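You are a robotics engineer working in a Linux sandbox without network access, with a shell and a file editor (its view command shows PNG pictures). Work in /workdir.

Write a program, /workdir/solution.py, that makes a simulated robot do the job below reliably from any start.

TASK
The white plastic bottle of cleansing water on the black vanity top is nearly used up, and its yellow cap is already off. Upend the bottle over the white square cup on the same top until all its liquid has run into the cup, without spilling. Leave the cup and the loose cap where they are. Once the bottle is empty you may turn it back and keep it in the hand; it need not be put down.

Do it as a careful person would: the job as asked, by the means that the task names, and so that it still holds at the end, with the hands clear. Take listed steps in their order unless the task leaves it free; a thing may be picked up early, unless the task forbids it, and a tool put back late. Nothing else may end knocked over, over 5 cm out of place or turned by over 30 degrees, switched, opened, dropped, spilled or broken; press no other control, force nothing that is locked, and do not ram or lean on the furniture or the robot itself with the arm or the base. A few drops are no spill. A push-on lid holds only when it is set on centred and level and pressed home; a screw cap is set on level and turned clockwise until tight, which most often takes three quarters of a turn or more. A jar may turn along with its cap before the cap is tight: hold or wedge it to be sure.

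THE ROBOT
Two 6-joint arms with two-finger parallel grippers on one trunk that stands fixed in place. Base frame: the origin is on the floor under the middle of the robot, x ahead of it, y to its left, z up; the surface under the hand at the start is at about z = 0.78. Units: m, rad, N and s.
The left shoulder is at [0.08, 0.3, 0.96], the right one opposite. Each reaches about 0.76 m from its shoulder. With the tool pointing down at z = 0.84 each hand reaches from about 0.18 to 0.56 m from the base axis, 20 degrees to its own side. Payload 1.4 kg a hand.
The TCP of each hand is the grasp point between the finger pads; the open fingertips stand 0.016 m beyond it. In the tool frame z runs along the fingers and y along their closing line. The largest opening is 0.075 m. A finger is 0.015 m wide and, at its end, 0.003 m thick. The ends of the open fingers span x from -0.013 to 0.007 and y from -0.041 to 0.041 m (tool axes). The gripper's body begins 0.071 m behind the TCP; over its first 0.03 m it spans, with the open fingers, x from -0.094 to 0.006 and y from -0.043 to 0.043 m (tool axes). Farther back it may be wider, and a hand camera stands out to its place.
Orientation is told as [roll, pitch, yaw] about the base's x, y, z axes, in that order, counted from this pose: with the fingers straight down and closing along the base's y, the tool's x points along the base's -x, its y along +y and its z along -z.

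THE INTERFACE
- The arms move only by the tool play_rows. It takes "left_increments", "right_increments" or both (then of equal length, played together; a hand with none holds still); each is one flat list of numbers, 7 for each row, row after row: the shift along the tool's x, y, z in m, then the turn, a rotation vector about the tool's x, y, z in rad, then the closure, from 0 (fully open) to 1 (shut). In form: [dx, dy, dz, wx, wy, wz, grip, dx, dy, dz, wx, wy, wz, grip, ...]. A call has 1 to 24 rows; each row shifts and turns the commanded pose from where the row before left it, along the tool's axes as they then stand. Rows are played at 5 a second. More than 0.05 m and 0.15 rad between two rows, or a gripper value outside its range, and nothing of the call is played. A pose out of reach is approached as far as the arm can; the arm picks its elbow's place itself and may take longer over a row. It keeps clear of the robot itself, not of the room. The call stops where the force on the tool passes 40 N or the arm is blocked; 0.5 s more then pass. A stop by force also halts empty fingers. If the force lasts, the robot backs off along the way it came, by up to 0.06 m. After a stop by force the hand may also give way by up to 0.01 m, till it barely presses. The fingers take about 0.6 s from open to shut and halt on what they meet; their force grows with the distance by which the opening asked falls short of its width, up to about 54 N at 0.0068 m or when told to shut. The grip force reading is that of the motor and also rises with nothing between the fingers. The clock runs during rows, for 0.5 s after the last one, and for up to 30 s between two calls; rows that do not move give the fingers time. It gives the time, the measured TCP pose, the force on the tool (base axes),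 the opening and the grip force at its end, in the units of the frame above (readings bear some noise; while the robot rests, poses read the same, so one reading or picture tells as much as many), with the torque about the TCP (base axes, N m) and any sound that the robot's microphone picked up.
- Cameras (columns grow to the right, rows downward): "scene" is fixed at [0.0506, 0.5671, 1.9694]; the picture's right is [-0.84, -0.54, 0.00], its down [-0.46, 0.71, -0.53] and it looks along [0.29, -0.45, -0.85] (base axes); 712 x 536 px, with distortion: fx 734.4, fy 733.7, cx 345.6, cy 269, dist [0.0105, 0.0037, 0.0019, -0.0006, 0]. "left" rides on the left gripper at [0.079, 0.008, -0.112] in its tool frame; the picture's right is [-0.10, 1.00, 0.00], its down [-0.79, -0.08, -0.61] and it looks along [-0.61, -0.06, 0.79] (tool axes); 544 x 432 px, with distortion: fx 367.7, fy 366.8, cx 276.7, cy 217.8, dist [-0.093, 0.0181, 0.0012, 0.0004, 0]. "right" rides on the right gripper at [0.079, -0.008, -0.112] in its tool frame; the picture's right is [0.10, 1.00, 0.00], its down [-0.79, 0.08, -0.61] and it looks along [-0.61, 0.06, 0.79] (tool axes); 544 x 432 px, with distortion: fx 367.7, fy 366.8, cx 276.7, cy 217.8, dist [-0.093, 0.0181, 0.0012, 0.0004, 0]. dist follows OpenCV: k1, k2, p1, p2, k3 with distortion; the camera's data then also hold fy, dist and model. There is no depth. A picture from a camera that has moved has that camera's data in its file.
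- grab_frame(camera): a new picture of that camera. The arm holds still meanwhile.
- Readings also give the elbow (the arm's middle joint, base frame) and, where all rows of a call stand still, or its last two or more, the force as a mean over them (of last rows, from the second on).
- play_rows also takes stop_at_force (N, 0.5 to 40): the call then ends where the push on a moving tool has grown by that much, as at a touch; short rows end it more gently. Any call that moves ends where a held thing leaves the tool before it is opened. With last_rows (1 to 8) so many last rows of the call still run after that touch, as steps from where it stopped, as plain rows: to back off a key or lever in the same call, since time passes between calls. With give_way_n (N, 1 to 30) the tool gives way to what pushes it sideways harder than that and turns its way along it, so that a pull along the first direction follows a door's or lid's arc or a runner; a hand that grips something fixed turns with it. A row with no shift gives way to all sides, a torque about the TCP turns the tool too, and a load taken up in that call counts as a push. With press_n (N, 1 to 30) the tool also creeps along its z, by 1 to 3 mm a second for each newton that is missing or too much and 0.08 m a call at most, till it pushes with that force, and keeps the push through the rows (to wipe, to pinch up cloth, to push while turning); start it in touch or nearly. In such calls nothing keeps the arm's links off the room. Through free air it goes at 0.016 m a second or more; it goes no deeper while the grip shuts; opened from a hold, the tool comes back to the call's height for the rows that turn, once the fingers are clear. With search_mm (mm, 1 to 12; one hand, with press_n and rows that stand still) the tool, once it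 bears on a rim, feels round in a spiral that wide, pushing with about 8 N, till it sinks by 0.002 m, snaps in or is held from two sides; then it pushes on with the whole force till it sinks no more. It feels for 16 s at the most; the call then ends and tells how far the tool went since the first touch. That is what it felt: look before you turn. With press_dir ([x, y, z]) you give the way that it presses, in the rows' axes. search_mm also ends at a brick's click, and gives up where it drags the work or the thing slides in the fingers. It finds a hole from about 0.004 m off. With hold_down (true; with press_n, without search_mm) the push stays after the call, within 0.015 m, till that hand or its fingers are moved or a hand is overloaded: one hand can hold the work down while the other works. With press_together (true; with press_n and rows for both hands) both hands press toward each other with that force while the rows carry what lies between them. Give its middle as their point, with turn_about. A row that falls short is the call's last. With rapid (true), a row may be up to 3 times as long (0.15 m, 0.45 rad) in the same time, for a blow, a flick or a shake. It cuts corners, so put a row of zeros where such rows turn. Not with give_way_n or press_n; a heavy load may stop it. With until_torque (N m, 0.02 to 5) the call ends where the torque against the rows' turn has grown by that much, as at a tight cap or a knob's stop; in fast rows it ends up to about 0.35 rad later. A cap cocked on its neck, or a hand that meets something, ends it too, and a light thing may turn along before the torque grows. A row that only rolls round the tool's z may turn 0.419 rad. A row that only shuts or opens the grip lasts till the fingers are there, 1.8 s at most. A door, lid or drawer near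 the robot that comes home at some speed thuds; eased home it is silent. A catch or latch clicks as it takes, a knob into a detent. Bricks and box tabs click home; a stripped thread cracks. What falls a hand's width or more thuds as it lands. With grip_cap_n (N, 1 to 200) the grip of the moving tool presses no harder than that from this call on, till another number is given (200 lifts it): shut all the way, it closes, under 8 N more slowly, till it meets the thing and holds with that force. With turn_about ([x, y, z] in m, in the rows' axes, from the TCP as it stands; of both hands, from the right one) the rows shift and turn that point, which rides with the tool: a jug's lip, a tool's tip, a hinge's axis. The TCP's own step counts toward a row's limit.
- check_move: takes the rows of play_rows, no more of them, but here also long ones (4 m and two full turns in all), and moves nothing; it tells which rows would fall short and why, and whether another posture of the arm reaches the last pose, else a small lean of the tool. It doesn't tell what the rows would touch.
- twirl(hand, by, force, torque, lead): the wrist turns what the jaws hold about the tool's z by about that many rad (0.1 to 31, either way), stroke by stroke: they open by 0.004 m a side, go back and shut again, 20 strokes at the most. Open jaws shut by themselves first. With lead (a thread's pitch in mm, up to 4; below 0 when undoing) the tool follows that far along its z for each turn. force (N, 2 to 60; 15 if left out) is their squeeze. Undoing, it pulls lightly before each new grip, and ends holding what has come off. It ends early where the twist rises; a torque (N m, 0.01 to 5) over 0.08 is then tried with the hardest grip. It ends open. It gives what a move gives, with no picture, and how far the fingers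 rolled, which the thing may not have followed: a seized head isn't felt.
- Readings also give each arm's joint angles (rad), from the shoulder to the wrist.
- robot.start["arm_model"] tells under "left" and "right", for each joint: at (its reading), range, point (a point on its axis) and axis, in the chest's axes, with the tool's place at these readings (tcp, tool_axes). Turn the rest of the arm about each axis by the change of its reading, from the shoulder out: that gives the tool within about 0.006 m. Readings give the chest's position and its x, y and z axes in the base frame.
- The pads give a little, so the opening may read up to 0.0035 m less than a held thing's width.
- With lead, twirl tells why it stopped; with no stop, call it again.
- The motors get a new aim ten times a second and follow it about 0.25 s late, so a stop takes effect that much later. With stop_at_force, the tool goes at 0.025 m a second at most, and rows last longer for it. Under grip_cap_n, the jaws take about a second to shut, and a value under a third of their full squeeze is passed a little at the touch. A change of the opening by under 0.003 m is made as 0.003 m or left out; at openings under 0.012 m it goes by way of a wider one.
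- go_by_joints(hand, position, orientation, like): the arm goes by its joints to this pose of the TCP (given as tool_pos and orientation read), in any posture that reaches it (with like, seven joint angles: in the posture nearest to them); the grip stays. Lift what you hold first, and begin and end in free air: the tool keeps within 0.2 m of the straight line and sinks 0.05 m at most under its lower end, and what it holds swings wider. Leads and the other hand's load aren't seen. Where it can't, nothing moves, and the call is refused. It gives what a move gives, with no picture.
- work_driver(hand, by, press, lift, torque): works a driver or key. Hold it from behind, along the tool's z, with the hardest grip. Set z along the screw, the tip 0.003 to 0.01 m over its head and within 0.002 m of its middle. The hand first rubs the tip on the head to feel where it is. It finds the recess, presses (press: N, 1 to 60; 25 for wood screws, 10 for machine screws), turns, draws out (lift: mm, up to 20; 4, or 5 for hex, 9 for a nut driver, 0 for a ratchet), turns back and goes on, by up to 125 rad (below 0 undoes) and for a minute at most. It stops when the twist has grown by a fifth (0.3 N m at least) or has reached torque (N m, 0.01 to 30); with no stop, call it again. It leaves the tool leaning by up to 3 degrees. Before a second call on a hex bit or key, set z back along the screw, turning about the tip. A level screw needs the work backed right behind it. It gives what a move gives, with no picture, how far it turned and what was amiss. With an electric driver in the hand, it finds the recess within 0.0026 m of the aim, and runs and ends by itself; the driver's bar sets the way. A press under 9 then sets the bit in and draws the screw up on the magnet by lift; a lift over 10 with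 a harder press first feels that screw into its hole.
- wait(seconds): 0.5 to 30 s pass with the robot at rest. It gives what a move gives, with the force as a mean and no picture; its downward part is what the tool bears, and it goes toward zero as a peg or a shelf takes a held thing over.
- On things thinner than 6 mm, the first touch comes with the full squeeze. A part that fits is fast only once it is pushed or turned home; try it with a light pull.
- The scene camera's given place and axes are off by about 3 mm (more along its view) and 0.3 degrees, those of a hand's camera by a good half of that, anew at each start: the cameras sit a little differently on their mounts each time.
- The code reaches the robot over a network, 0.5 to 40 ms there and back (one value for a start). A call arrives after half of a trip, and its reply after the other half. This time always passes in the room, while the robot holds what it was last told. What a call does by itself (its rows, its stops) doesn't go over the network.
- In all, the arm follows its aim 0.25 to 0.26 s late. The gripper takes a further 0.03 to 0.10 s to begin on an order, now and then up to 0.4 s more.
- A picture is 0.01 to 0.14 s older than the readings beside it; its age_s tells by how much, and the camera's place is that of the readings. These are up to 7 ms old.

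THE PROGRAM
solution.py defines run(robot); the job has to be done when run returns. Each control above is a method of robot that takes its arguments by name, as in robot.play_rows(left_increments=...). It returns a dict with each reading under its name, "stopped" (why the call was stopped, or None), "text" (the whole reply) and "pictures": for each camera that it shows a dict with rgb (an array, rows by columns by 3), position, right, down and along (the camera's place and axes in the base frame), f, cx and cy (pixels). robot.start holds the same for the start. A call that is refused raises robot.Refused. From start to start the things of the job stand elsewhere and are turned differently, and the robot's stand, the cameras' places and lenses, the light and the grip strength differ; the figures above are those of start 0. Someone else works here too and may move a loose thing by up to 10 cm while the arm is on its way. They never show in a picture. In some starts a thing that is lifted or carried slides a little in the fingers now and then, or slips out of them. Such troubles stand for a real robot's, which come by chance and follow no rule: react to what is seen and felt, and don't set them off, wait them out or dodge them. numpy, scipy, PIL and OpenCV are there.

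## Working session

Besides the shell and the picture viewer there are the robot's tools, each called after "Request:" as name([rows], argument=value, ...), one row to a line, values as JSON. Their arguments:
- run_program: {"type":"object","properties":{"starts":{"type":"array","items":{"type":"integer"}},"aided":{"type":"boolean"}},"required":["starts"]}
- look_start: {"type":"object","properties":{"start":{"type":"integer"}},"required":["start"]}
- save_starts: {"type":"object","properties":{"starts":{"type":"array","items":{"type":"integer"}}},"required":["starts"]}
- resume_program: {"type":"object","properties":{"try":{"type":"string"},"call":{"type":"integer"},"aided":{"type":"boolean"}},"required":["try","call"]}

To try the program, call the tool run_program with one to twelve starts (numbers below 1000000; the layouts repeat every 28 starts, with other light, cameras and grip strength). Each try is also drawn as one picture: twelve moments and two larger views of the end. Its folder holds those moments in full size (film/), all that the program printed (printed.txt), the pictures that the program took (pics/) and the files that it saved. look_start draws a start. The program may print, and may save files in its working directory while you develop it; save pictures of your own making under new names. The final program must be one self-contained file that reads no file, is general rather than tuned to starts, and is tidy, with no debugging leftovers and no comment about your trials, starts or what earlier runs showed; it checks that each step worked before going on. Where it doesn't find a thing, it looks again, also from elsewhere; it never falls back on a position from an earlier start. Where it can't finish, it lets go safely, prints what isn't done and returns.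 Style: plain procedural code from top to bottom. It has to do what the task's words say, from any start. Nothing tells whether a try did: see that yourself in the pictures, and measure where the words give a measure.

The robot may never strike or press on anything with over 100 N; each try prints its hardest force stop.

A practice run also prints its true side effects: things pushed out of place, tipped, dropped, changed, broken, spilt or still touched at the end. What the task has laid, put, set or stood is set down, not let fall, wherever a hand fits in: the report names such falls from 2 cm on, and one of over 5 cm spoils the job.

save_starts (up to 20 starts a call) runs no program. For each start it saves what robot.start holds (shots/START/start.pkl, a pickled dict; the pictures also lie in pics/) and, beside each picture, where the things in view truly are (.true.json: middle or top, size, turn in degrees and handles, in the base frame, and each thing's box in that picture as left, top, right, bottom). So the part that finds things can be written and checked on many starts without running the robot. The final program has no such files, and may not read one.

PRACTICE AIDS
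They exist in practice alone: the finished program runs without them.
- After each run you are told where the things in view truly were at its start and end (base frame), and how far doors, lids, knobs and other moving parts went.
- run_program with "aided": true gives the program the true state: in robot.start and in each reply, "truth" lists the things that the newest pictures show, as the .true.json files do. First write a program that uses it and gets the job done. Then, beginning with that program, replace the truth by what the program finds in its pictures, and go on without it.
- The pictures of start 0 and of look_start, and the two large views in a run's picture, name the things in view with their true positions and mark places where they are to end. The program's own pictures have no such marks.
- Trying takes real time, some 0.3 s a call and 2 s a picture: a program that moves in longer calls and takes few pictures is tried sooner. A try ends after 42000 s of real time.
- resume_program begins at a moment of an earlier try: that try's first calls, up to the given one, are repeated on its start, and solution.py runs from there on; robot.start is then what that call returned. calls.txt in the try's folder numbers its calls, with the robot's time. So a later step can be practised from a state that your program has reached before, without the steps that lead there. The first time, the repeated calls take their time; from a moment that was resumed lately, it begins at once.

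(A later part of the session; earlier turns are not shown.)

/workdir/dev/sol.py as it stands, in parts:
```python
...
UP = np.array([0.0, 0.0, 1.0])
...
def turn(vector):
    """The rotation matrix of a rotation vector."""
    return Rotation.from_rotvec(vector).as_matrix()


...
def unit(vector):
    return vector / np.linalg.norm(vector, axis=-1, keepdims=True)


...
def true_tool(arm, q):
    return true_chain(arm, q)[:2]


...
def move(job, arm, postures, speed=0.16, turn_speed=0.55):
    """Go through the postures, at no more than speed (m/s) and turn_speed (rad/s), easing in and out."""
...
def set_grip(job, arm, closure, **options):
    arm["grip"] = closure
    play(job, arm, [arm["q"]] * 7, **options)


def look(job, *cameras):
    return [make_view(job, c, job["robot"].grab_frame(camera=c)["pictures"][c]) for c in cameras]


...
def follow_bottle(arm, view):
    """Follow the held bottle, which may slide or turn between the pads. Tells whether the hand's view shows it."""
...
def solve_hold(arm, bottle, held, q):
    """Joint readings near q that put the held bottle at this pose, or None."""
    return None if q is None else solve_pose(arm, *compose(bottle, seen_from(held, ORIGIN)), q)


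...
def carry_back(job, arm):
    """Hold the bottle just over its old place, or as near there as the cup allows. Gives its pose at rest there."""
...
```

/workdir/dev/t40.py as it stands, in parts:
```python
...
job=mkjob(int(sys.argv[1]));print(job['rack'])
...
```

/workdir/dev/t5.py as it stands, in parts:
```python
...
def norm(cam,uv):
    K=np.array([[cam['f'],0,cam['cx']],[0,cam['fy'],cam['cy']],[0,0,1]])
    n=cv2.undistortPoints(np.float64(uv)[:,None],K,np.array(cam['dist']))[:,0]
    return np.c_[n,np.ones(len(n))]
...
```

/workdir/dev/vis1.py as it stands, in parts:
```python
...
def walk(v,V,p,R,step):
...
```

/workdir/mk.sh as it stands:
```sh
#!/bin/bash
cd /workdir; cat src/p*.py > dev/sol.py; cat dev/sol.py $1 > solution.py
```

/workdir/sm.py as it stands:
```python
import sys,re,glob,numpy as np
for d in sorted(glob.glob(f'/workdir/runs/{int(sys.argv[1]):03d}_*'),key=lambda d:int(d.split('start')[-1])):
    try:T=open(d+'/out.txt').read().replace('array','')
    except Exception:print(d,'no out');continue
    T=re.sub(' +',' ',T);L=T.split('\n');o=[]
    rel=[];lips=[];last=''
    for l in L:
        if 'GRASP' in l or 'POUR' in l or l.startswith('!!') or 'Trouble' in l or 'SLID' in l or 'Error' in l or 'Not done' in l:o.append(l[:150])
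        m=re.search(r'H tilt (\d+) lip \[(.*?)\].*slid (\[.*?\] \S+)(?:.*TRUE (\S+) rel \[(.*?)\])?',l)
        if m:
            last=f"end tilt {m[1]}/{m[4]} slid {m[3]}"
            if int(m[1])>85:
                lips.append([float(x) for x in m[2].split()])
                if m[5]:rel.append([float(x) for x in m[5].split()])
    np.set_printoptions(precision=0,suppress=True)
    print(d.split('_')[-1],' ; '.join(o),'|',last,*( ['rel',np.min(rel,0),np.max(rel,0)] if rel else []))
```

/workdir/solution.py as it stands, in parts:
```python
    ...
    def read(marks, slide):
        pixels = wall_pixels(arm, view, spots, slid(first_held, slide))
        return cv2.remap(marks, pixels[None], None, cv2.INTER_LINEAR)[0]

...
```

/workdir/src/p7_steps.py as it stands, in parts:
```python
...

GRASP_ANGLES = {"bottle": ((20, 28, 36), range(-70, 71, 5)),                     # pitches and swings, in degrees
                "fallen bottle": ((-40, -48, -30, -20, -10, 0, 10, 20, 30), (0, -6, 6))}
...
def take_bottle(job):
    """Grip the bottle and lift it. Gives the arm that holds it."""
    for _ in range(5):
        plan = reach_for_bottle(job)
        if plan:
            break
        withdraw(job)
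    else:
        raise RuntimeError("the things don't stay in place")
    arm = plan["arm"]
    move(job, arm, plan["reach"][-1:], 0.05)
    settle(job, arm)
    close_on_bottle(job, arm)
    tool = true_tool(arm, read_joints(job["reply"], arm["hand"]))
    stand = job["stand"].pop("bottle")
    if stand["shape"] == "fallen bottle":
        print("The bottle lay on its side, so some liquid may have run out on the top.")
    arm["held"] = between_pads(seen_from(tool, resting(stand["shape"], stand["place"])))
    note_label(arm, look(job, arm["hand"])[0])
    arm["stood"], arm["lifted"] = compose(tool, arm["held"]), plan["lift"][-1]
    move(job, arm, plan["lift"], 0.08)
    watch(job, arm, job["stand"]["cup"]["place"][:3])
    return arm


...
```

```bash
cd /workdir; python sm.py 35 | cut -c1-520; for d in runs/035_*; do echo -n "${d#*start} "; grep -h "^PD" $d/out.txt | tr -s ' ' | tr '\n' ' ' | sed 's/PD //g; s/np.float64//g'| cut -c1-260; echo; done; grep -n "slipped\|SOUND\|TRUE MOVE" runs/035_start115/out.txt
```

```text
start115 [21 t26] GRASP left 0 20 6.8 ; !!STOP 40 stopped in row 6 (left hand): the held thing left the tool; the commanded pose is now the measured one [] ; PRINT Trouble: the bottle slipped out of the fingers ; [64 t95] GRASP left 0 20 6.7 ; [94 t148] POUR [ 52. 22.9 -43.2 0. ] [ 44. 78.5 -114. 0.2] 17 ; [97 t155] H tilt 60 lip [-2.6 12.4 71.5] miss 11.4 slid [0.9 0.3] -4.1 fit 1.00 w 44.8 SLID TRUE 59 rel [-0.7 4.9 0.7] ; [112 t173] H tilt 118 lip [ 4.7 7.5 34.1] miss 2.0 slid [1. 0.5] -7.0 fit 1.00 w 44.8 SLID 
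start116 [21 t26] GRASP right 5 20 5.7 ; [51 t75] POUR [ 54. 22.9 -43.2 0. ] [ 54. 78.5 -114. 0. ] 17 | end tilt 0/0 slid [0. 0.] 0.1 rel [ 1. -0.  4.] [2. 1. 6.]
start117 [21 t26] GRASP right 20 20 5.7 ; [48 t72] POUR [ 54. -22.9 43.2 0. ] [ 54. -78.5 114. 0. ] 17 | end tilt 0/0 slid [0. 0.1] 0.2 rel [-1. -2.  2.] [2. 4. 4.]
start118 [21 t26] GRASP right 0 20 5.3 ; [48 t70] POUR [ 62. -22.9 33. 0. ] [ 62. -78.5 114. 0. ] 18 | end tilt 0/1 slid [ 0. -0.] -0.1 rel [-3. -3.  4.] [-1.  1.  4.]
start119 [21 t25] GRASP left 0 20 7.2 ; [51 t70] POUR [ 46. -22.9 53.3 0. ] [ 35. -78.5 114. 0.8] 16 ; [66 t90] H tilt 125 lip [ -4.6 -11.8 32.9] miss 6.9 slid [-2.4 -0.5] 3.8 fit 1.00 w 44.9 SLID TRUE 125 rel [-0.5 3.6 1.8] ; [86 t119] H tilt 70 lip [ -2.1 -9.2 129.7] miss 3.5 slid [-3.1 0.1] 6.7 fit 1.00 w 44.9 SLID TRUE 71 rel [ 1.6 -1.7 1.2] ; [90 t126] H tilt 3 lip [-138. -110.1 54.7] miss 1.7 slid [2.5 1.2] 10.3 fit 1.00 w 44.9 SLID TRUE 4 rel [-2.2 -1.1 -1.6] | end tilt 1/1 slid [3. 1.2] 11.4 rel [-1.  1.  0
start120 [21 t26] GRASP left 0 20 5.5 ; [51 t71] POUR [ 62. 22.9 -33. 0. ] [ 62. 78.5 -114. 0. ] 18 | end tilt 0/1 slid [0. 0.] 0.0 rel [-2. -1.  0.] [-1.  4.  2.]
start121 [21 t25] GRASP left 0 20 5.8 ; [53 t74] POUR [ 54. 22.9 -43.2 0. ] [ 54. 78.5 -114. 0. ] 17 ; [88 t124] H tilt 75 lip [ 3.3 10.4 134. ] miss 7.7 slid [-2.9 1.5] 9.9 fit 1.00 w 45.0 SLID TRUE 74 rel [-0.9 1.5 1.4] | end tilt 0/1 slid [-2.9 1.7] 10.0 rel [-2. -2.  2.] [-2. -1.  3.]
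start122 [21 t25] GRASP left 20 20 6.7 ; [52 t75] POUR [ 52. 22.9 -43.2 0. ] [ 44. 78.5 -114. 0.2] 17 | end tilt 0/0 slid [ 0. -0.1] -0.1 rel [-2. -4.  0.] [-1. -3.  2.]
115 before open [139 t212] [497. -91. 847.] tilt 1 yaw 93.0 miss [ 1.1 -1. 0.6] [-1.6, 0.2, 1.2] end sightings [('left', (0.5)), ('right', (0.86)), ('scene', (0.9))] [0.498, -0.092, 0.846] 0 

116 before open [93 t134] [671. -28. 847.] tilt 0 yaw -93.0 miss [ 0.2 -1.2 0.4] [-1.1, -1.1, 2.5] end sightings [('left', (0.55)), ('right', (0.87)), ('scene', (0.73))] [0.671, -0.028, 0.846] 0 

117 before open [92 t133] [679. -17. 847.] tilt 0 yaw 171.0 miss [ 0.5 -0.7 0.1] [-2.5, -0.6, 2.2] end sightings [('left', (0.67)), ('right', (0.88)), ('scene', (0.81))] [0.679, -0.017, 0.846] 0 

118 before open [93 t134] [652. -95. 847.] tilt 1 yaw -178.0 miss [-0. -0.6 1.1] [-0.1, -0.2, 2.8] end sightings [('left', (0.62)), ('right', (0.89))] [0.652, -0.095, 0.846] 0 

119 before open [94 t129] [507. -25. 847.] tilt 0 yaw 9.0 miss [-0.1 0.6 -1.6] [-1.5, 2.9, 3.5] end sightings [('right', (0.87)), ('scene', (0.89))] [0.507, -0.025, 0.847] 0 

120 before open [96 t137] [521. 21. 847.] tilt 0 yaw 57.0 miss [-0.2 -0.5 1.2] [0.7, -0.2, 1.5] end sightings [('left', (0.49)), ('right', (0.79)), ('scene', (0.91))] [0.522, 0.021, 0.847] 0 

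121 before open [96 t135] [546. -83. 847.] tilt 1 yaw -173.0 miss [-0.6 -0.5 1.1] [-0.2, 0.5, 2.8] end sightings [('right', (0.92)), ('scene', (0.9))] [0.547, -0.083, 0.847] 0 

122 before open [96 t135] [625. -62. 847.] tilt 0 yaw -27.0 miss [ 0.8 -2. 0.7] [0.5, -0.3, 1.9] end sightings [('left', (0.59)), ('right', (0.9)), ('scene', (0.6))] [0.626, -0.063, 0.846] 0 

19:PRINT Trouble: the bottle slipped out of the fingers
```

View /workdir/runs/035_start115/film.png

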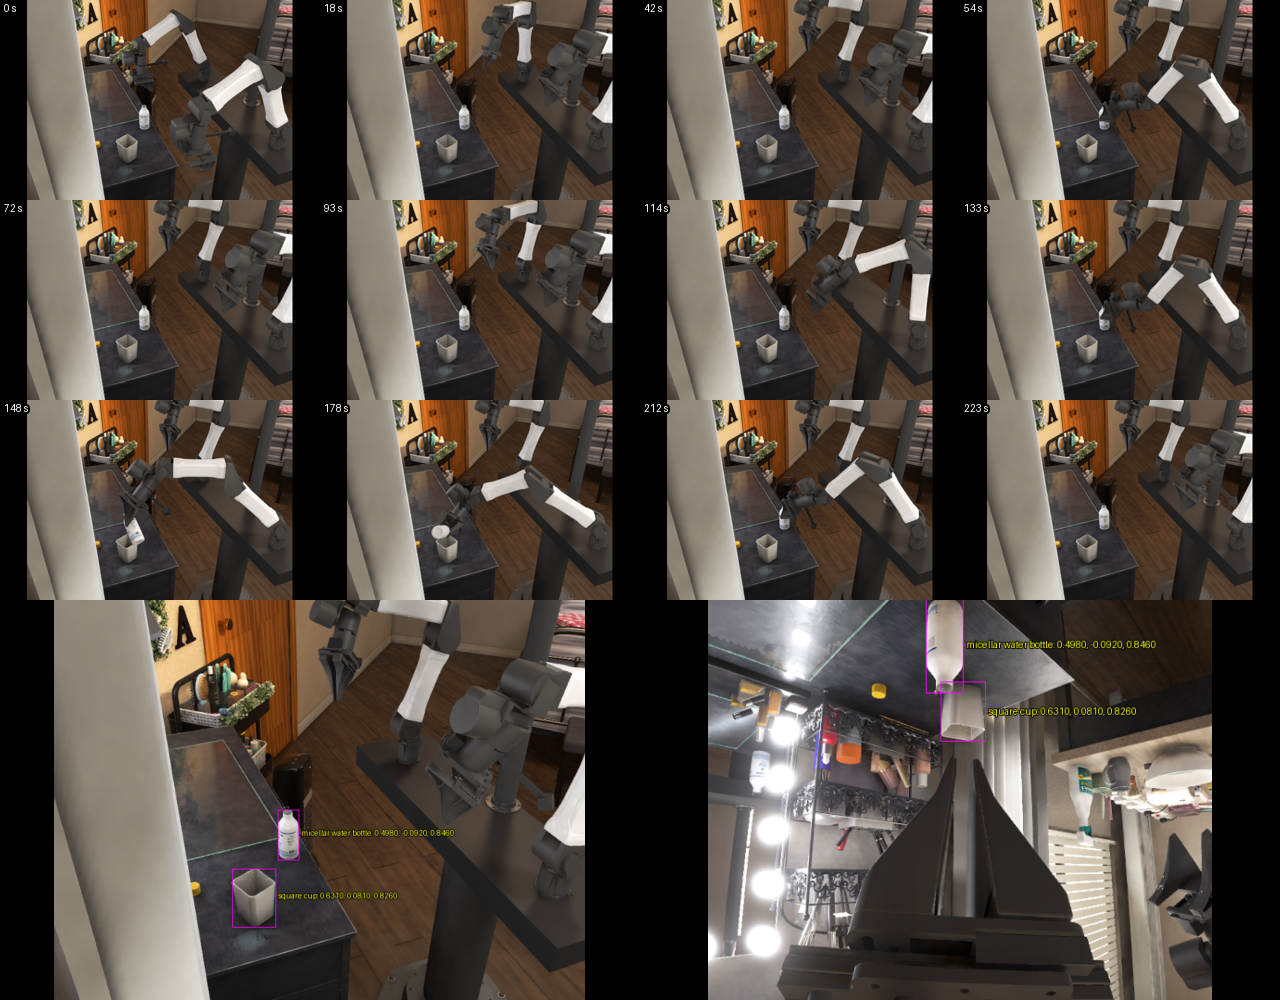

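```bash
cd /workdir; cat > dev/x9.py <<'E'

_pd=put_down
def put_down(job,arm):
    if _S.get('once') or not job['emptied']:return _pd(job,arm)
    _S['once']=1
    follow_bottle(arm,look(job,arm['hand'])[0])
    foot,axes=arm['stood']=carry_back(job,arm)
    z=true_tool(arm,arm['q'])[1][:,2];z=unit(z*[1,1,0])
    q=solve_hold(arm,(foot+.016*UP,turn(.5*np.cross(UP,z))@axes),arm['held'],arm['q'])
    move(job,arm,[q],.05);arm['held']=None;set_grip(job,arm,0.)
E
cat dev/sol.py dev/dbg.py dev/x9.py > solution.py; python -c "import solution"
```

```text
(no output)
```

Request:
run_program(starts=[113,115], aided=true)

```text
start 113: the program ran to its end; ended at 223 s after 139 calls; force stops 0; side effects: none; picture: runs/036_start113/film.png
truly, at the start (base frame, m): micellar water bottle middle [0.453, -0.162, 0.846], turned 126.0 degrees; square cup middle [0.458, 0.054, 0.826], turned 123.0 degrees; blush palette lid middle [0.454, -0.275, 0.662], turned to -0.0 degrees (shut 0.0, open 130.0); wide vanity drawer middle [0.522, -0.357, 0.682], slid to 0.024 (shut 0.0, open 0.281); contour palette lid middle [0.463, -0.425, 0.662], turned to -0.0 degrees (shut 0.0, open 130.0); glass plate middle [0.607, -0.509, 0.782], turned -88.0 degrees; lid middle [0.69, -0.09, 0.789], turned -90.0 degrees; water jug middle [0.51, 0.66, 0.83], turned -70.0 degrees; top vanity drawer middle [0.542, -0.018, 0.653], slid to 0.0 (shut 0.0, open 0.281); cuticle oil cap middle [0.816, -0.241, 0.864], turned -90.0 degrees; wedge perfume bottle middle [0.817, -0.282, 0.822], turned -90.0 degrees; cuticle oil bottle middle [0.816, -0.241, 0.834], turned -90.0 degrees; lash case lid middle [0.817, -0.199, 0.818], turned to -0.0 degrees (shut 0.0, open 100.0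); lash case middle [0.817, -0.199, 0.806], turned -90.0 degrees; mirror colour key middle [0.797, -0.47, 0.789], slid to -0.0 (shut 0.0, open 0.002); rinsing bowl middle [0.335, 0.735, 0.825], turned -90.0 degrees
truly, at the end (base frame, m): micellar water bottle middle [0.518, -0.225, 0.969], turned 109.0 degrees; square cup middle [0.458, 0.054, 0.826], turned 123.0 degrees; lid middle [0.69, -0.09, 0.789], turned -90.0 degrees; serum cap middle [0.79, -0.139, 0.906], turned -90.0 degrees; serum bottle middle [0.79, -0.139, 0.857], turned -90.0 degrees; cuticle oil cap middle [0.816, -0.241, 0.864], turned -90.0 degrees; night cream cap middle [0.794, -0.089, 0.891], turned -90.0 degrees; wide vanity drawer middle [0.522, -0.357, 0.682], slid to 0.024 (shut 0.0, open 0.281); trinket box middle [0.825, -0.117, 0.996], turned -90.0 degrees; trinket box lid middle [0.825, -0.117, 1.029], turned to -0.0 degrees (shut 0.0, open 95.0); blush palette lid middle [0.454, -0.275, 0.662], turned to -0.0 degrees (shut 0.0, open 130.0); cuticle oil bottle middle [0.816, -0.241, 0.834], turned -90.0 degrees; night cream jar middle [0.794, -0.089, 0.852], turned -90.0 degrees; lash case lid middle [0.817, -0.199, 0.818], turned to -0.0 degrees (shut 0.0, open 100.0); wedge perfume bottle middle [0.817, -0.282, 0.822], turned -90.0 degrees; lash case middle [0.817, -0.199, 0.806], turned -90.0 degrees
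truly, parts that move: blush palette lid turns from 0 (shut) to 130 (open) degrees: -0 at the start, -0 to -0 on the way, -0 at the end; wide vanity drawer slides from 0 (shut) to 281 (open) mm: 24 at the start, 24 to 24 on the way, 24 at the end; contour palette lid turns from 0 (shut) to 130 (open) degrees: -0 at the start, -0 to -0 on the way, -0 at the end; top vanity drawer slides from 0 (shut) to 281 (open) mm: 0 at the start, 0 to 0 on the way, 0 at the end; lash case lid turns from 0 (shut) to 100 (open) degrees: -0 at the start, -0 to -0 on the way, -0 at the end; mirror colour key slides from 0 (shut) to 2 (open) mm: -0 at the start, -0 to -0 on the way, -0 at the end; trinket box lid turns from 0 (shut) to 95 (open) degrees: -0 at the start, -0 to -0 on the way, -0 at the end; second vanity drawer slides from 0 (shut) to 281 (open) mm: 0 at the start, 0 to 0 on the way, 0 at the end
Trouble: the bottle doesn't show where it was put down|The bottle lay on its side, so some liquid may have run out on the top.|Done: the bottle was upended over the cup and has drained.

start 115: the program ran to its end; ended at 131 s after 89 calls; force stops 0; side effects: none; picture: runs/036_start115/film.png
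truly, at the start (base frame, m): micellar water bottle middle [0.498, -0.092, 0.846], turned 104.0 degrees; square cup middle [0.631, 0.081, 0.826], turned -67.0 degrees; blush palette lid middle [0.504, -0.225, 0.662], turned to -0.0 degrees (shut 0.0, open 130.0); contour palette lid middle [0.513, -0.375, 0.662], turned to -0.0 degrees (shut 0.0, open 130.0); wide vanity drawer middle [0.572, -0.307, 0.682], slid to 0.024 (shut 0.0, open 0.281); glass plate middle [0.657, -0.459, 0.782], turned -88.0 degrees; top vanity drawer middle [0.592, 0.032, 0.653], slid to 0.0 (shut 0.0, open 0.281); lid middle [0.74, -0.04, 0.789], turned -90.0 degrees
truly, at the end (base frame, m): micellar water bottle middle [0.495, -0.093, 0.874], turned 93.0 degrees; square cup middle [0.631, 0.081, 0.826], turned -67.0 degrees; lid middle [0.74, -0.04, 0.789], turned -90.0 degrees; top vanity drawer middle [0.592, 0.032, 0.653], slid to 0.0 (shut 0.0, open 0.281); wide vanity drawer middle [0.572, -0.307, 0.682], slid to 0.024 (shut 0.0, open 0.281); serum cap middle [0.84, -0.089, 0.906], turned -90.0 degrees; serum bottle middle [0.84, -0.089, 0.857], turned -90.0 degrees; night cream cap middle [0.844, -0.039, 0.891], turned -90.0 degrees; night cream jar middle [0.844, -0.039, 0.852], turned -90.0 degrees; blush stick cap middle [0.846, 0.027, 0.897], turned -90.0 degrees; blush stick middle [0.846, 0.027, 0.856], turned -90.0 degrees; lash case lid middle [0.867, -0.149, 0.818], turned to -0.0 degrees (shut 0.0, open 100.0); cuticle oil cap middle [0.866, -0.191, 0.864], turned -90.0 degrees; lash case middle [0.867, -0.149, 0.806], turned -90.0 degrees; concealer tube middle [0.846, 0.076, 0.866], turned -90.0 degrees; cuticle oil bottle middle [0.866, -0.191, 0.834], turned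 -90.0 degrees
truly, parts that move: blush palette lid turns from 0 (shut) to 130 (open) degrees: -0 at the start, -0 to -0 on the way, -0 at the end; contour palette lid turns from 0 (shut) to 130 (open) degrees: -0 at the start, -0 to -0 on the way, -0 at the end; wide vanity drawer slides from 0 (shut) to 281 (open) mm: 24 at the start, 24 to 24 on the way, 24 at the end; top vanity drawer slides from 0 (shut) to 281 (open) mm: 0 at the start, 0 to 0 on the way, 0 at the end; second vanity drawer slides from 0 (shut) to 281 (open) mm: 0 at the start, 0 to 0 on the way, 0 at the end; lash case lid turns from 0 (shut) to 100 (open) degrees: -0 at the start, -0 to -0 on the way, -0 at the end; trinket box lid turns from 0 (shut) to 95 (open) degrees: -0 at the start, -0 to -0 on the way, -0 at the end; palette lid turns from 0 (shut) to 130 (open) degrees: -0 at the start, -0 to -0 on the way, -0 at the end
    delta = np.subtract(stop, start, dtype=type(dt))
TypeError: unsupported operand type(s) for -: 'NoneType' and 'float'
```

```bash
cd /workdir; ./mk.sh; for d in runs/036_*; do echo $d; grep -h "PRINT\|!!\|GRASP" $d/out.txt | tr -s ' ' | cut -c1-150; done
```

```text
runs/036_start113
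[21 t26] GRASP left 0 20 5.6
!!TRUE MOVE bottle call 51 [ 474. -189. 852.] [ 525. -233. 809.] 89
PRINT Trouble: the bottle doesn't show where it was put down
[117 t164] GRASP right 0 -40 3.6
PRINT The bottle lay on its side, so some liquid may have run out on the top.
PRINT Done: the bottle was upended over the cup and has drained.
runs/036_start115
[21 t26] GRASP left 0 20 6.7
```

```bash
cd /workdir; grep -A1 'File "' runs/036_start115/out.txt | grep -v '^--' | cut -c1-130 | tail -12
python - <<'E'
p='src/p7_steps.py';s=open(p).read()
a='''    if stand["shape"] == "fallen bottle":
        print("The bottle lay'''
assert s.count(a)==1
open(p,'w').write(s.replace(a,a.replace('bottle":','bottle" and not job["emptied"]:')))
E
./mk.sh; cp solution.py final_v2.py; md5sum solution.py; awk 'length>120' solution.py; python - <<'E'
import ast,re
s=open('/workdir/solution.py').read();t=ast.parse(s)
names=[n.name for n in t.body if isinstance(n,ast.FunctionDef)]+[x.id for n in t.body if isinstance(n,ast.Assign) for tt in n.targets for x in ast.walk(tt) if isinstance(x,ast.Name)]
print('unused:',[n for n in names if len(re.findall(r'\b'+n+r'\b',s))<2],'| file io:',re.findall(r'open\(|pickle|truth|imread|imwrite',s))
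E
```

```text
  File "solution.py", line 1221, in put_away
    withdraw(job)
  File "solution.py", line 1204, in withdraw
    put_down(job, arm)
  File "solution.py", line 1358, in put_down
    move(job,arm,[q],.05);arm['held']=None;set_grip(job,arm,0.)
  File "solution.py", line 555, in move
    path = between([arm["q"], *postures], 8)
  File "solution.py", line 157, in between
    legs = [np.linspace(a, b, count, endpoint=False) for a, b in zip(postures, postures[1:])]
    delta = np.subtract(stop, start, dtype=type(dt))
66ac1ee302063138e16465de1f33e99f  solution.py
unused: [] | file io: []
```

Request:
run_program(starts=[123,124,125,126,127,128,129,130,131,132,133,134], aided=false)

```text
start 123: the program ran to its end; ended at 140 s after 102 calls; force stops 0; side effects: none; picture: runs/037_start123/film.png
truly, at the start (base frame, m): micellar water bottle middle [0.454, -0.076, 0.846], turned -96.0 degrees; square cup middle [0.611, -0.042, 0.826], turned -27.0 degrees; blush palette lid middle [0.454, -0.275, 0.662], turned to -0.0 degrees (shut 0.0, open 130.0); wide vanity drawer middle [0.522, -0.357, 0.682], slid to 0.024 (shut 0.0, open 0.281); contour palette lid middle [0.463, -0.425, 0.662], turned to -0.0 degrees (shut 0.0, open 130.0); glass plate middle [0.607, -0.509, 0.782], turned -88.0 degrees; lid middle [0.69, -0.09, 0.789], turned -90.0 degrees; top vanity drawer middle [0.542, -0.018, 0.653], slid to 0.0 (shut 0.0, open 0.281); cuticle oil cap middle [0.816, -0.241, 0.864], turned -90.0 degrees; wedge perfume bottle middle [0.817, -0.282, 0.822], turned -90.0 degrees; serum cap middle [0.79, -0.139, 0.906], turned -90.0 degrees; serum bottle middle [0.79, -0.139, 0.857], turned -90.0 degrees; cuticle oil bottle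 middle [0.816, -0.241, 0.834], turned -90.0 degrees; lash case lid middle [0.817, -0.199, 0.818], turned to -0.0 degrees (shut 0.0, open 100.0); foundation cap middle [0.792, 0.108, 0.911], turned -90.0 degrees; foundation bottle middle [0.792, 0.108, 0.862], turned -90.0 degrees
truly, at the end (base frame, m): micellar water bottle middle [0.453, -0.075, 0.847], turned -96.0 degrees; square cup middle [0.611, -0.042, 0.826], turned -27.0 degrees
truly, parts that move: blush palette lid turns from 0 (shut) to 130 (open) degrees: -0 at the start, -0 to -0 on the way, -0 at the end; wide vanity drawer slides from 0 (shut) to 281 (open) mm: 24 at the start, 24 to 24 on the way, 24 at the end; contour palette lid turns from 0 (shut) to 130 (open) degrees: -0 at the start, -0 to -0 on the way, -0 at the end; top vanity drawer slides from 0 (shut) to 281 (open) mm: 0 at the start, 0 to 0 on the way, 0 at the end; lash case lid turns from 0 (shut) to 100 (open) degrees: -0 at the start, -0 to -0 on the way, -0 at the end; trinket box lid turns from 0 (shut) to 95 (open) degrees: -0 at the start, -0 to -0 on the way, -0 at the end; palette lid turns from 0 (shut) to 130 (open) degrees: -0 at the start, -0 to -0 on the way, -0 at the end
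Done: the bottle was upended over the cup and has drained.

start 124: the program ran to its end; ended at 137 s after 99 calls; force stops 0; side effects: none; picture: runs/037_start124/film.png
truly, at the start (base frame, m): micellar water bottle middle [0.506, -0.037, 0.846], turned 147.0 degrees; square cup middle [0.607, -0.052, 0.826], turned -157.0 degrees; wide vanity drawer middle [0.522, -0.307, 0.682], slid to 0.024 (shut 0.0, open 0.281); blush palette lid middle [0.454, -0.225, 0.662], turned to -0.0 degrees (shut 0.0, open 130.0); contour palette lid middle [0.463, -0.375, 0.662], turned to -0.0 degrees (shut 0.0, open 130.0); glass plate middle [0.607, -0.459, 0.782], turned -88.0 degrees; top vanity drawer middle [0.542, 0.032, 0.653], slid to 0.0 (shut 0.0, open 0.281); lid middle [0.69, -0.04, 0.789], turned -90.0 degrees; foundation cap middle [0.792, 0.158, 0.911], turned -90.0 degrees; foundation bottle middle [0.792, 0.158, 0.862], turned -90.0 degrees; cuticle oil cap middle [0.816, -0.191, 0.864], turned -90.0 degrees; cuticle oil bottle middle [0.816, -0.191, 0.834], turned -90.0 degrees; water jug middle [0.51, 0.71, 0.83], turned -70.0 degrees; concealer tube cap middle [0.796, 0.106, 0.913], turned -90.0 degrees; serum cap middle [0.79, -0.089, 0.906], turned -90.0 degrees; end vanity drawer middle [0.548, -0.674, 0.682], slid to 0.0 (shut 0.0, open 0.281)
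truly, at the end (base frame, m): micellar water bottle middle [0.51, -0.038, 0.847], turned 148.0 degrees; square cup middle [0.607, -0.052, 0.826], turned -157.0 degrees
truly, parts that move: wide vanity drawer slides from 0 (shut) to 281 (open) mm: 24 at the start, 24 to 24 on the way, 24 at the end; blush palette lid turns from 0 (shut) to 130 (open) degrees: -0 at the start, -0 to -0 on the way, -0 at the end; contour palette lid turns from 0 (shut) to 130 (open) degrees: -0 at the start, -0 to -0 on the way, -0 at the end; top vanity drawer slides from 0 (shut) to 281 (open) mm: 0 at the start, 0 to 0 on the way, 0 at the end; end vanity drawer slides from 0 (shut) to 281 (open) mm: 0 at the start, 0 to 0 on the way, 0 at the end; mirror colour key slides from 0 (shut) to 2 (open) mm: -0 at the start, -0 to -0 on the way, -0 at the end; mirror power key slides from 0 (shut) to 2 (open) mm: -0 at the start, -0 to -0 on the way, -0 at the end; trinket box lid turns from 0 (shut) to 95 (open) degrees: -0 at the start, -0 to -0 on the way, -0 at the end
Done: the bottle was upended over the cup and has drained.

start 125: the program ran to its end; ended at 143 s after 100 calls; force stops 0; side effects: none; picture: runs/037_start125/film.png
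truly, at the start (base frame, m): micellar water bottle middle [0.504, -0.006, 0.846], turned 2.0 degrees; square cup middle [0.572, 0.193, 0.826], turned -166.0 degrees; contour palette lid middle [0.513, -0.325, 0.662], turned to -0.0 degrees (shut 0.0, open 130.0); wide vanity drawer middle [0.572, -0.257, 0.682], slid to 0.024 (shut 0.0, open 0.281); blush palette lid middle [0.504, -0.175, 0.662], turned to -0.0 degrees (shut 0.0, open 130.0); glass plate middle [0.657, -0.409, 0.782], turned -88.0 degrees; top vanity drawer middle [0.592, 0.082, 0.653], slid to 0.0 (shut 0.0, open 0.281); end vanity drawer middle [0.598, -0.624, 0.682], slid to 0.0 (shut 0.0, open 0.281)
truly, at the end (base frame, m): micellar water bottle middle [0.503, -0.009, 0.847], turned 3.0 degrees; square cup middle [0.572, 0.193, 0.826], turned -166.0 degrees
truly, parts that move: contour palette lid turns from 0 (shut) to 130 (open) degrees: -0 at the start, -0 to -0 on the way, -0 at the end; wide vanity drawer slides from 0 (shut) to 281 (open) mm: 24 at the start, 24 to 24 on the way, 24 at the end; blush palette lid turns from 0 (shut) to 130 (open) degrees: -0 at the start, -0 to -0 on the way, -0 at the end; top vanity drawer slides from 0 (shut) to 281 (open) mm: 0 at the start, 0 to 0 on the way, 0 at the end; end vanity drawer slides from 0 (shut) to 281 (open) mm: 0 at the start, 0 to 0 on the way, 0 at the end; second vanity drawer slides from 0 (shut) to 281 (open) mm: 0 at the start, 0 to 0 on the way, 0 at the end; lash case lid turns from 0 (shut) to 100 (open) degrees: -0 at the start, -0 to -0 on the way, -0 at the end; trinket box lid turns from 0 (shut) to 95 (open) degrees: -0 at the start, -0 to -0 on the way, -0 at the end
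Done: the bottle was upended over the cup and has drained.

start 126: the program ran to its end; ended at 144 s after 100 calls; force stops 0; side effects: none; picture: runs/037_start126/film.png
truly, at the start (base frame, m): micellar water bottle middle [0.514, 0.029, 0.846], turned 32.0 degrees; square cup middle [0.581, 0.163, 0.826], turned 96.0 degrees; contour palette lid middle [0.513, -0.325, 0.662], turned to -0.0 degrees (shut 0.0, open 130.0); wide vanity drawer middle [0.572, -0.257, 0.682], slid to 0.024 (shut 0.0, open 0.281); blush palette lid middle [0.504, -0.175, 0.662], turned to -0.0 degrees (shut 0.0, open 130.0); glass plate middle [0.657, -0.409, 0.782], turned -88.0 degrees; top vanity drawer middle [0.592, 0.082, 0.653], slid to 0.0 (shut 0.0, open 0.281); end vanity drawer middle [0.598, -0.624, 0.682], slid to 0.0 (shut 0.0, open 0.281)
truly, at the end (base frame, m): micellar water bottle middle [0.516, 0.029, 0.847], turned 32.0 degrees; square cup middle [0.581, 0.163, 0.826], turned 95.0 degrees
truly, parts that move: contour palette lid turns from 0 (shut) to 130 (open) degrees: -0 at the start, -0 to -0 on the way, -0 at the end; wide vanity drawer slides from 0 (shut) to 281 (open) mm: 24 at the start, 24 to 24 on the way, 24 at the end; blush palette lid turns from 0 (shut) to 130 (open) degrees: -0 at the start, -0 to -0 on the way, -0 at the end; top vanity drawer slides from 0 (shut) to 281 (open) mm: 0 at the start, 0 to 0 on the way, 0 at the end; end vanity drawer slides from 0 (shut) to 281 (open) mm: 0 at the start, 0 to 0 on the way, 0 at the end; second vanity drawer slides from 0 (shut) to 281 (open) mm: 0 at the start, 0 to 0 on the way, 0 at the end; palette lid turns from 0 (shut) to 130 (open) degrees: -0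 at the start, -0 to -0 on the way, -0 at the end
Done: the bottle was upended over the cup and has drained.

start 127: the program ran to its end; ended at 209 s after 144 calls; force stops 0; side effects: none; picture: runs/037_start127/film.png
truly, at the start (base frame, m): micellar water bottle middle [0.491, -0.013, 0.846], turned -12.0 degrees; square cup middle [0.633, 0.13, 0.826], turned 26.0 degrees; wide vanity drawer middle [0.522, -0.307, 0.682], slid to 0.024 (shut 0.0, open 0.281); blush palette lid middle [0.454, -0.225, 0.662], turned to -0.0 degrees (shut 0.0, open 130.0); contour palette lid middle [0.463, -0.375, 0.662], turned to -0.0 degrees (shut 0.0, open 130.0); glass plate middle [0.607, -0.459, 0.782], turned -88.0 degrees; top vanity drawer middle [0.542, 0.032, 0.653], slid to 0.0 (shut 0.0, open 0.281); lid middle [0.69, -0.04, 0.789], turned -90.0 degrees; foundation cap middle [0.792, 0.158, 0.911], turned -90.0 degrees; foundation bottle middle [0.792, 0.158, 0.862], turned -90.0 degrees; mirror colour key middle [0.797, -0.42, 0.789], slid to -0.0 (shut 0.0, open 0.002); wedge perfume bottle middle [0.817, -0.232, 0.822], turned -90.0 degrees; cuticle oil cap middle [0.816, -0.191, 0.864], turned -90.0 degrees; cuticle oil bottle middle [0.816, -0.191, 0.834], turned -90.0 degrees; mirror power key middle [0.797, -0.456, 0.789], slid to -0.0 (shut 0.0, open 0.002); concealer tube cap middle [0.796, 0.106, 0.913], turned -90.0 degrees
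truly, at the end (base frame, m): micellar water bottle middle [0.484, -0.019, 0.847], turned -22.0 degrees; square cup middle [0.633, 0.13, 0.826], turned 26.0 degrees
truly, parts that move: wide vanity drawer slides from 0 (shut) to 281 (open) mm: 24 at the start, 24 to 24 on the way, 24 at the end; blush palette lid turns from 0 (shut) to 130 (open) degrees: -0 at the start, -0 to -0 on the way, -0 at the end; contour palette lid turns from 0 (shut) to 130 (open) degrees: -0 at the start, -0 to -0 on the way, -0 at the end; top vanity drawer slides from 0 (shut) to 281 (open) mm: 0 at the start, 0 to 0 on the way, 0 at the end; mirror colour key slides from 0 (shut) to 2 (open) mm: -0 at the start, -0 to -0 on the way, -0 at the end; mirror power key slides from 0 (shut) to 2 (open) mm: -0 at the start, -0 to -0 on the way, -0 at the end; end vanity drawer slides from 0 (shut) to 281 (open) mm: 0 at the start, 0 to 0 on the way, 0 at the end; trinket box lid turns from 0 (shut) to 95 (open) degrees: -0 at the start, -0 to -0 on the way, -0 at the end
Trouble: the bottle slipped out of the fingers
Done: the bottle was upended over the cup and has drained.

start 128: the program ran to its end; ended at 153 s after 105 calls; force stops 0; side effects: none; picture: runs/037_start128/film.png
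truly, at the start (base frame, m): micellar water bottle middle [0.618, 0.081, 0.846], turned -77.0 degrees; square cup middle [0.531, 0.03, 0.826], turned -166.0 degrees; glass plate middle [0.557, -0.409, 0.782], turned -88.0 degrees; wide vanity drawer middle [0.472, -0.257, 0.682], slid to 0.024 (shut 0.0, open 0.281); contour palette lid middle [0.413, -0.325, 0.662], turned to -0.0 degrees (shut 0.0, open 130.0); contour palette middle [0.413, -0.325, 0.653], turned -99.0 degrees; blush palette lid middle [0.404, -0.175, 0.662], turned to -0.0 degrees (shut 0.0, open 130.0); blush palette middle [0.404, -0.175, 0.653], turned -84.0 degrees; top vanity drawer middle [0.492, 0.082, 0.653], slid to 0.0 (shut 0.0, open 0.281); foundation bottle middle [0.742, 0.208, 0.862], turned -90.0 degrees; lid middle [0.64, 0.01, 0.789], turned -90.0 degrees; end vanity drawer middle [0.498, -0.624, 0.682], slid to 0.0 (shut 0.0, open 0.281); palette lid middle [0.76, 0.142, 0.793], turned to -0.0 degrees (shut 0.0, open 130.0); eyeshadow palette middle [0.76, 0.142, 0.784], turned -89.0 degrees; eye pencil middle [0.748, 0.106, 1.026], turned -90.0 degrees; stick tub middle [0.767, 0.093, 0.844], turned -90.0 degrees
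truly, at the end (base frame, m): micellar water bottle middle [0.62, 0.079, 0.847], turned -78.0 degrees; square cup middle [0.531, 0.03, 0.826], turned -166.0 degrees; glass plate middle [0.557, -0.409, 0.782], turned -88.0 degrees; wide vanity drawer middle [0.472, -0.257, 0.682], slid to 0.024 (shut 0.0, open 0.281)
truly, parts that move: wide vanity drawer slides from 0 (shut) to 281 (open) mm: 24 at the start, 24 to 24 on the way, 24 at the end; contour palette lid turns from 0 (shut) to 130 (open) degrees: -0 at the start, -0 to -0 on the way, -0 at the end; blush palette lid turns from 0 (shut) to 130 (open) degrees: -0 at the start, -0 to -0 on the way, -0 at the end; top vanity drawer slides from 0 (shut) to 281 (open) mm: 0 at the start, 0 to 0 on the way, 0 at the end; end vanity drawer slides from 0 (shut) to 281 (open) mm: 0 at the start, 0 to 0 on the way, 0 at the end; palette lid turns from 0 (shut) to 130 (open) degrees: -0 at the start, -0 to -0 on the way, -0 at the end; mirror colour key slides from 0 (shut) to 2 (open) mm: -0 at the start, -0 to -0 on the way, -0 at the end; mirror power key slides from 0 (shut) to 2 (open) mm: -0 at the start, -0 to -0 on the way, -0 at the end
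Done: the bottle was upended over the cup and has drained.

start 129: the program ran to its end; ended at 144 s after 103 calls; force stops 0; side effects: none; picture: runs/037_start129/film.png
truly, at the start (base frame, m): micellar water bottle middle [0.632, -0.061, 0.846], turned -158.0 degrees; square cup middle [0.433, 0.104, 0.826], turned -36.0 degrees; glass plate middle [0.557, -0.409, 0.782], turned -88.0 degrees; wide vanity drawer middle [0.472, -0.257, 0.682], slid to 0.024 (shut 0.0, open 0.281); top vanity drawer middle [0.492, 0.082, 0.653], slid to 0.0 (shut 0.0, open 0.281); foundation cap middle [0.742, 0.208, 0.911], turned -90.0 degrees; foundation bottle middle [0.742, 0.208, 0.862], turned -90.0 degrees; concealer tube cap middle [0.746, 0.156, 0.913], turned -90.0 degrees; lid middle [0.64, 0.01, 0.789], turned -90.0 degrees; concealer tube middle [0.746, 0.126, 0.866], turned -90.0 degrees; wedge perfume bottle middle [0.767, -0.182, 0.822], turned -90.0 degrees; end vanity drawer middle [0.498, -0.624, 0.682], slid to 0.0 (shut 0.0, open 0.281); cuticle oil cap middle [0.766, -0.141, 0.864], turned -90.0 degrees; cuticle oil bottle middle [0.766, -0.141, 0.834], turned -90.0 degrees; blush stick cap middle [0.746, 0.077, 0.897], turned -90.0 degrees; blush stick middle [0.746, 0.077, 0.856], turned -90.0 degrees
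truly, at the end (base frame, m): micellar water bottle middle [0.632, -0.061, 0.847], turned -166.0 degrees; square cup middle [0.433, 0.104, 0.826], turned -36.0 degrees; glass plate middle [0.557, -0.409, 0.782], turned -88.0 degrees; wide vanity drawer middle [0.472, -0.257, 0.682], slid to 0.024 (shut 0.0, open 0.281)
truly, parts that move: wide vanity drawer slides from 0 (shut) to 281 (open) mm: 24 at the start, 24 to 24 on the way, 24 at the end; top vanity drawer slides from 0 (shut) to 281 (open) mm: 0 at the start, 0 to 0 on the way, 0 at the end; end vanity drawer slides from 0 (shut) to 281 (open) mm: 0 at the start, 0 to 0 on the way, 0 at the end; blush palette lid turns from 0 (shut) to 130 (open) degrees: -0 at the start, -0 to -0 on the way, -0 at the end; mirror colour key slides from 0 (shut) to 2 (open) mm: -0 at the start, -0 to -0 on the way, -0 at the end; mirror power key slides from 0 (shut) to 2 (open) mm: -0 at the start, -0 to -0 on the way, -0 at the end; mirror dimmer key slides from 0 (shut) to 2 (open) mm: -0 at the start, -0 to -0 on the way, -0 at the end; lash case lid turns from 0 (shut) to 100 (open) degrees: -0 at the start, -0 to -0 on the way, -0 at the end
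Done: the bottle was upended over the cup and has drained.

start 130: the program ran to its end; ended at 149 s after 103 calls; force stops 0; side effects: none; picture: runs/037_start130/film.png
truly, at the start (base frame, m): micellar water bottle middle [0.671, -0.035, 0.846], turned 9.0 degrees; square cup middle [0.564, 0.103, 0.826], turned 29.0 degrees; blush palette lid middle [0.504, -0.275, 0.662], turned to -0.0 degrees (shut 0.0, open 130.0); wide vanity drawer middle [0.572, -0.357, 0.682], slid to 0.024 (shut 0.0, open 0.281); contour palette lid middle [0.513, -0.425, 0.662], turned to -0.0 degrees (shut 0.0, open 130.0); glass plate middle [0.657, -0.509, 0.782], turned -88.0 degrees; water jug middle [0.56, 0.66, 0.83], turned -70.0 degrees; lid middle [0.74, -0.09, 0.789], turned -90.0 degrees; top vanity drawer middle [0.592, -0.018, 0.653], slid to 0.0 (shut 0.0, open 0.281); rinsing bowl middle [0.385, 0.735, 0.825], turned -90.0 degrees
truly, at the end (base frame, m): micellar water bottle middle [0.671, -0.033, 0.846], turned 11.0 degrees; square cup middle [0.564, 0.103, 0.826], turned 29.0 degrees
truly, parts that move: blush palette lid turns from 0 (shut) to 130 (open) degrees: -0 at the start, -0 to -0 on the way, -0 at the end; wide vanity drawer slides from 0 (shut) to 281 (open) mm: 24 at the start, 24 to 24 on the way, 24 at the end; contour palette lid turns from 0 (shut) to 130 (open) degrees: -0 at the start, -0 to -0 on the way, -0 at the end; top vanity drawer slides from 0 (shut) to 281 (open) mm: 0 at the start, 0 to 0 on the way, 0 at the end; palette lid turns from 0 (shut) to 130 (open) degrees: -0 at the start, -0 to -0 on the way, -0 at the end
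Done: the bottle was upended over the cup and has drained.

start 131: the program ran to its end; ended at 144 s after 100 calls; force stops 0; side effects: none; picture: runs/037_start131/film.png
truly, at the start (base frame, m): micellar water bottle middle [0.53, -0.105, 0.846], turned -14.0 degrees; square cup middle [0.553, 0.105, 0.826], turned -148.0 degrees; blush palette lid middle [0.504, -0.275, 0.662], turned to -0.0 degrees (shut 0.0, open 130.0); wide vanity drawer middle [0.572, -0.357, 0.682], slid to 0.024 (shut 0.0, open 0.281); contour palette lid middle [0.513, -0.425, 0.662], turned to -0.0 degrees (shut 0.0, open 130.0); glass plate middle [0.657, -0.509, 0.782], turned -88.0 degrees; lid middle [0.74, -0.09, 0.789], turned -90.0 degrees; top vanity drawer middle [0.592, -0.018, 0.653], slid to 0.0 (shut 0.0, open 0.281); rinsing bowl middle [0.385, 0.735, 0.825], turned -90.0 degrees
truly, at the end (base frame, m): micellar water bottle middle [0.53, -0.105, 0.846], turned -14.0 degrees; square cup middle [0.553, 0.105, 0.826], turned -148.0 degrees
truly, parts that move: blush palette lid turns from 0 (shut) to 130 (open) degrees: -0 at the start, -0 to -0 on the way, -0 at the end; wide vanity drawer slides from 0 (shut) to 281 (open) mm: 24 at the start, 24 to 24 on the way, 24 at the end; contour palette lid turns from 0 (shut) to 130 (open) degrees: -0 at the start, -0 to -0 on the way, -0 at the end; top vanity drawer slides from 0 (shut) to 281 (open) mm: 0 at the start, 0 to 0 on the way, 0 at the end; palette lid turns from 0 (shut) to 130 (open) degrees: -0 at the start, -0 to -0 on the way, -0 at the end; lash case lid turns from 0 (shut) to 100 (open) degrees: -0 at the start, -0 to -0 on the way, -0 at the end; trinket box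 lid turns from 0 (shut) to 95 (open) degrees: -0 at the start, -0 to -0 on the way, -0 at the end
Done: the bottle was upended over the cup and has drained.

start 132: the program ran to its end; ended at 140 s after 102 calls; force stops 0; side effects: none; picture: runs/037_start132/film.png
truly, at the start (base frame, m): micellar water bottle middle [0.388, -0.067, 0.846], turned 171.0 degrees; square cup middle [0.595, 0.12, 0.826], turned -90.0 degrees; wide vanity drawer middle [0.472, -0.307, 0.682], slid to 0.024 (shut 0.0, open 0.281); contour palette lid middle [0.413, -0.375, 0.662], turned to -0.0 degrees (shut 0.0, open 130.0); blush palette lid middle [0.404, -0.225, 0.662], turned to -0.0 degrees (shut 0.0, open 130.0); contour palette middle [0.413, -0.375, 0.653], turned -99.0 degrees; blush palette middle [0.404, -0.225, 0.653], turned -84.0 degrees; glass plate middle [0.557, -0.459, 0.782], turned -88.0 degrees; top vanity drawer middle [0.492, 0.032, 0.653], slid to 0.0 (shut 0.0, open 0.281); palette lid middle [0.76, 0.092, 0.793], turned to -0.0 degrees (shut 0.0, open 130.0); eyeshadow palette middle [0.76, 0.092, 0.784], turned -89.0 degrees; night cream jar middle [0.744, -0.039, 0.852], turned -90.0 degrees
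truly, at the end (base frame, m): micellar water bottle middle [0.389, -0.067, 0.847], turned 167.0 degrees; square cup middle [0.595, 0.12, 0.826], turned -90.0 degrees
truly, parts that move: wide vanity drawer slides from 0 (shut) to 281 (open) mm: 24 at the start, 24 to 24 on the way, 24 at the end; contour palette lid turns from 0 (shut) to 130 (open) degrees: -0 at the start, -0 to -0 on the way, -0 at the end; blush palette lid turns from 0 (shut) to 130 (open) degrees: -0 at the start, -0 to -0 on the way, -0 at the end; top vanity drawer slides from 0 (shut) to 281 (open) mm: 0 at the start, 0 to 0 on the way, 0 at the end; palette lid turns from 0 (shut) to 130 (open) degrees: -0 at the start, -0 to -0 on the way, -0 at the end; mirror colour key slides from 0 (shut) to 2 (open) mm: -0 at the start, -0 to -0 on the way, -0 at the end; mirror power key slides from 0 (shut) to 2 (open) mm: -0 at the start, -0 to -0 on the way, -0 at the end; lash case lid turns from 0 (shut) to 100 (open) degrees: -0 at the start, -0 to -0 on the way, -0 at the end
Done: the bottle was upended over the cup and has drained.

start 133: the program ran to its end; ended at 143 s after 100 calls; force stops 0; side effects: none; picture: runs/037_start133/film.png
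truly, at the start (base frame, m): micellar water bottle middle [0.544, -0.107, 0.846], turned -44.0 degrees; square cup middle [0.601, 0.049, 0.826], turned 148.0 degrees; blush palette lid middle [0.504, -0.275, 0.662], turned to -0.0 degrees (shut 0.0, open 130.0); wide vanity drawer middle [0.572, -0.357, 0.682], slid to 0.024 (shut 0.0, open 0.281); contour palette lid middle [0.513, -0.425, 0.662], turned to -0.0 degrees (shut 0.0, open 130.0); glass plate middle [0.657, -0.509, 0.782], turned -88.0 degrees; lid middle [0.74, -0.09, 0.789], turned -90.0 degrees; top vanity drawer middle [0.592, -0.018, 0.653], slid to 0.0 (shut 0.0, open 0.281)
truly, at the end (base frame, m): micellar water bottle middle [0.547, -0.105, 0.847], turned -44.0 degrees; square cup middle [0.601, 0.049, 0.826], turned 148.0 degrees
truly, parts that move: blush palette lid turns from 0 (shut) to 130 (open) degrees: -0 at the start, -0 to -0 on the way, -0 at the end; wide vanity drawer slides from 0 (shut) to 281 (open) mm: 24 at the start, 24 to 24 on the way, 24 at the end; contour palette lid turns from 0 (shut) to 130 (open) degrees: -0 at the start, -0 to -0 on the way, -0 at the end; top vanity drawer slides from 0 (shut) to 281 (open) mm: 0 at the start, 0 to 0 on the way, 0 at the end; palette lid turns from 0 (shut) to 130 (open) degrees: -0 at the start, -0 to -0 on the way, -0 at the end; lash case lid turns from 0 (shut) to 100 (open) degrees: -0 at the start, -0 to -0 on the way, -0 at the end; trinket box lid turns from 0 (shut) to 95 (open) degrees: -0 at the start, -0 to -0 on the way, -0 at the end
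Done: the bottle was upended over the cup and has drained.

start 134: the program ran to its end; ended at 134 s after 94 calls; force stops 0; side effects: none; picture: runs/037_start134/film.png
truly, at the start (base frame, m): micellar water bottle middle [0.42, -0.105, 0.846], turned -173.0 degrees; square cup middle [0.405, 0.135, 0.826], turned -23.0 degrees; wide vanity drawer middle [0.472, -0.307, 0.682], slid to 0.024 (shut 0.0, open 0.281); contour palette lid middle [0.413, -0.375, 0.662], turned to -0.0 degrees (shut 0.0, open 130.0); blush palette lid middle [0.404, -0.225, 0.662], turned to -0.0 degrees (shut 0.0, open 130.0); contour palette middle [0.413, -0.375, 0.653], turned -99.0 degrees; blush palette middle [0.404, -0.225, 0.653], turned -84.0 degrees; glass plate middle [0.557, -0.459, 0.782], turned -88.0 degrees; lid middle [0.64, -0.04, 0.789], turned -90.0 degrees; top vanity drawer middle [0.492, 0.032, 0.653], slid to 0.0 (shut 0.0, open 0.281); foundation cap middle [0.742, 0.158, 0.911], turned -90.0 degrees; foundation bottle middle [0.742, 0.158, 0.862], turned -90.0 degrees; wedge perfume bottle middle [0.767, -0.232, 0.822], turned -90.0 degrees; cuticle oil cap middle [0.766, -0.191, 0.864], turned -90.0 degrees; cuticle oil bottle middle [0.766, -0.191, 0.834], turned -90.0 degrees; concealer tube cap middle [0.746, 0.106, 0.913], turned -90.0 degrees
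truly, at the end (base frame, m): micellar water bottle middle [0.42, -0.107, 0.847], turned -173.0 degrees; square cup middle [0.405, 0.135, 0.826], turned -23.0 degrees; blush palette lid middle [0.404, -0.225, 0.662], turned to -0.0 degrees (shut 0.0, open 130.0)
truly, parts that move: wide vanity drawer slides from 0 (shut) to 281 (open) mm: 24 at the start, 24 to 24 on the way, 24 at the end; contour palette lid turns from 0 (shut) to 130 (open) degrees: -0 at the start, -0 to -0 on the way, -0 at the end; blush palette lid turns from 0 (shut) to 130 (open) degrees: -0 at the start, -0 to -0 on the way, -0 at the end; top vanity drawer slides from 0 (shut) to 281 (open) mm: 0 at the start, 0 to 0 on the way, 0 at the end; mirror colour key slides from 0 (shut) to 2 (open) mm: -0 at the start, -0 to -0 on the way, -0 at the end; mirror power key slides from 0 (shut) to 2 (open) mm: -0 at the start, -0 to -0 on the way, -0 at the end; lash case lid turns from 0 (shut) to 100 (open) degrees: -0 at the start, -0 to -0 on the way, -0 at the end; trinket box lid turns from 0 (shut) to 95 (open) degrees: -0 at the start, -0 to -0 on the way, -0 at the end
Done: the bottle was upended over the cup and has drained.
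```

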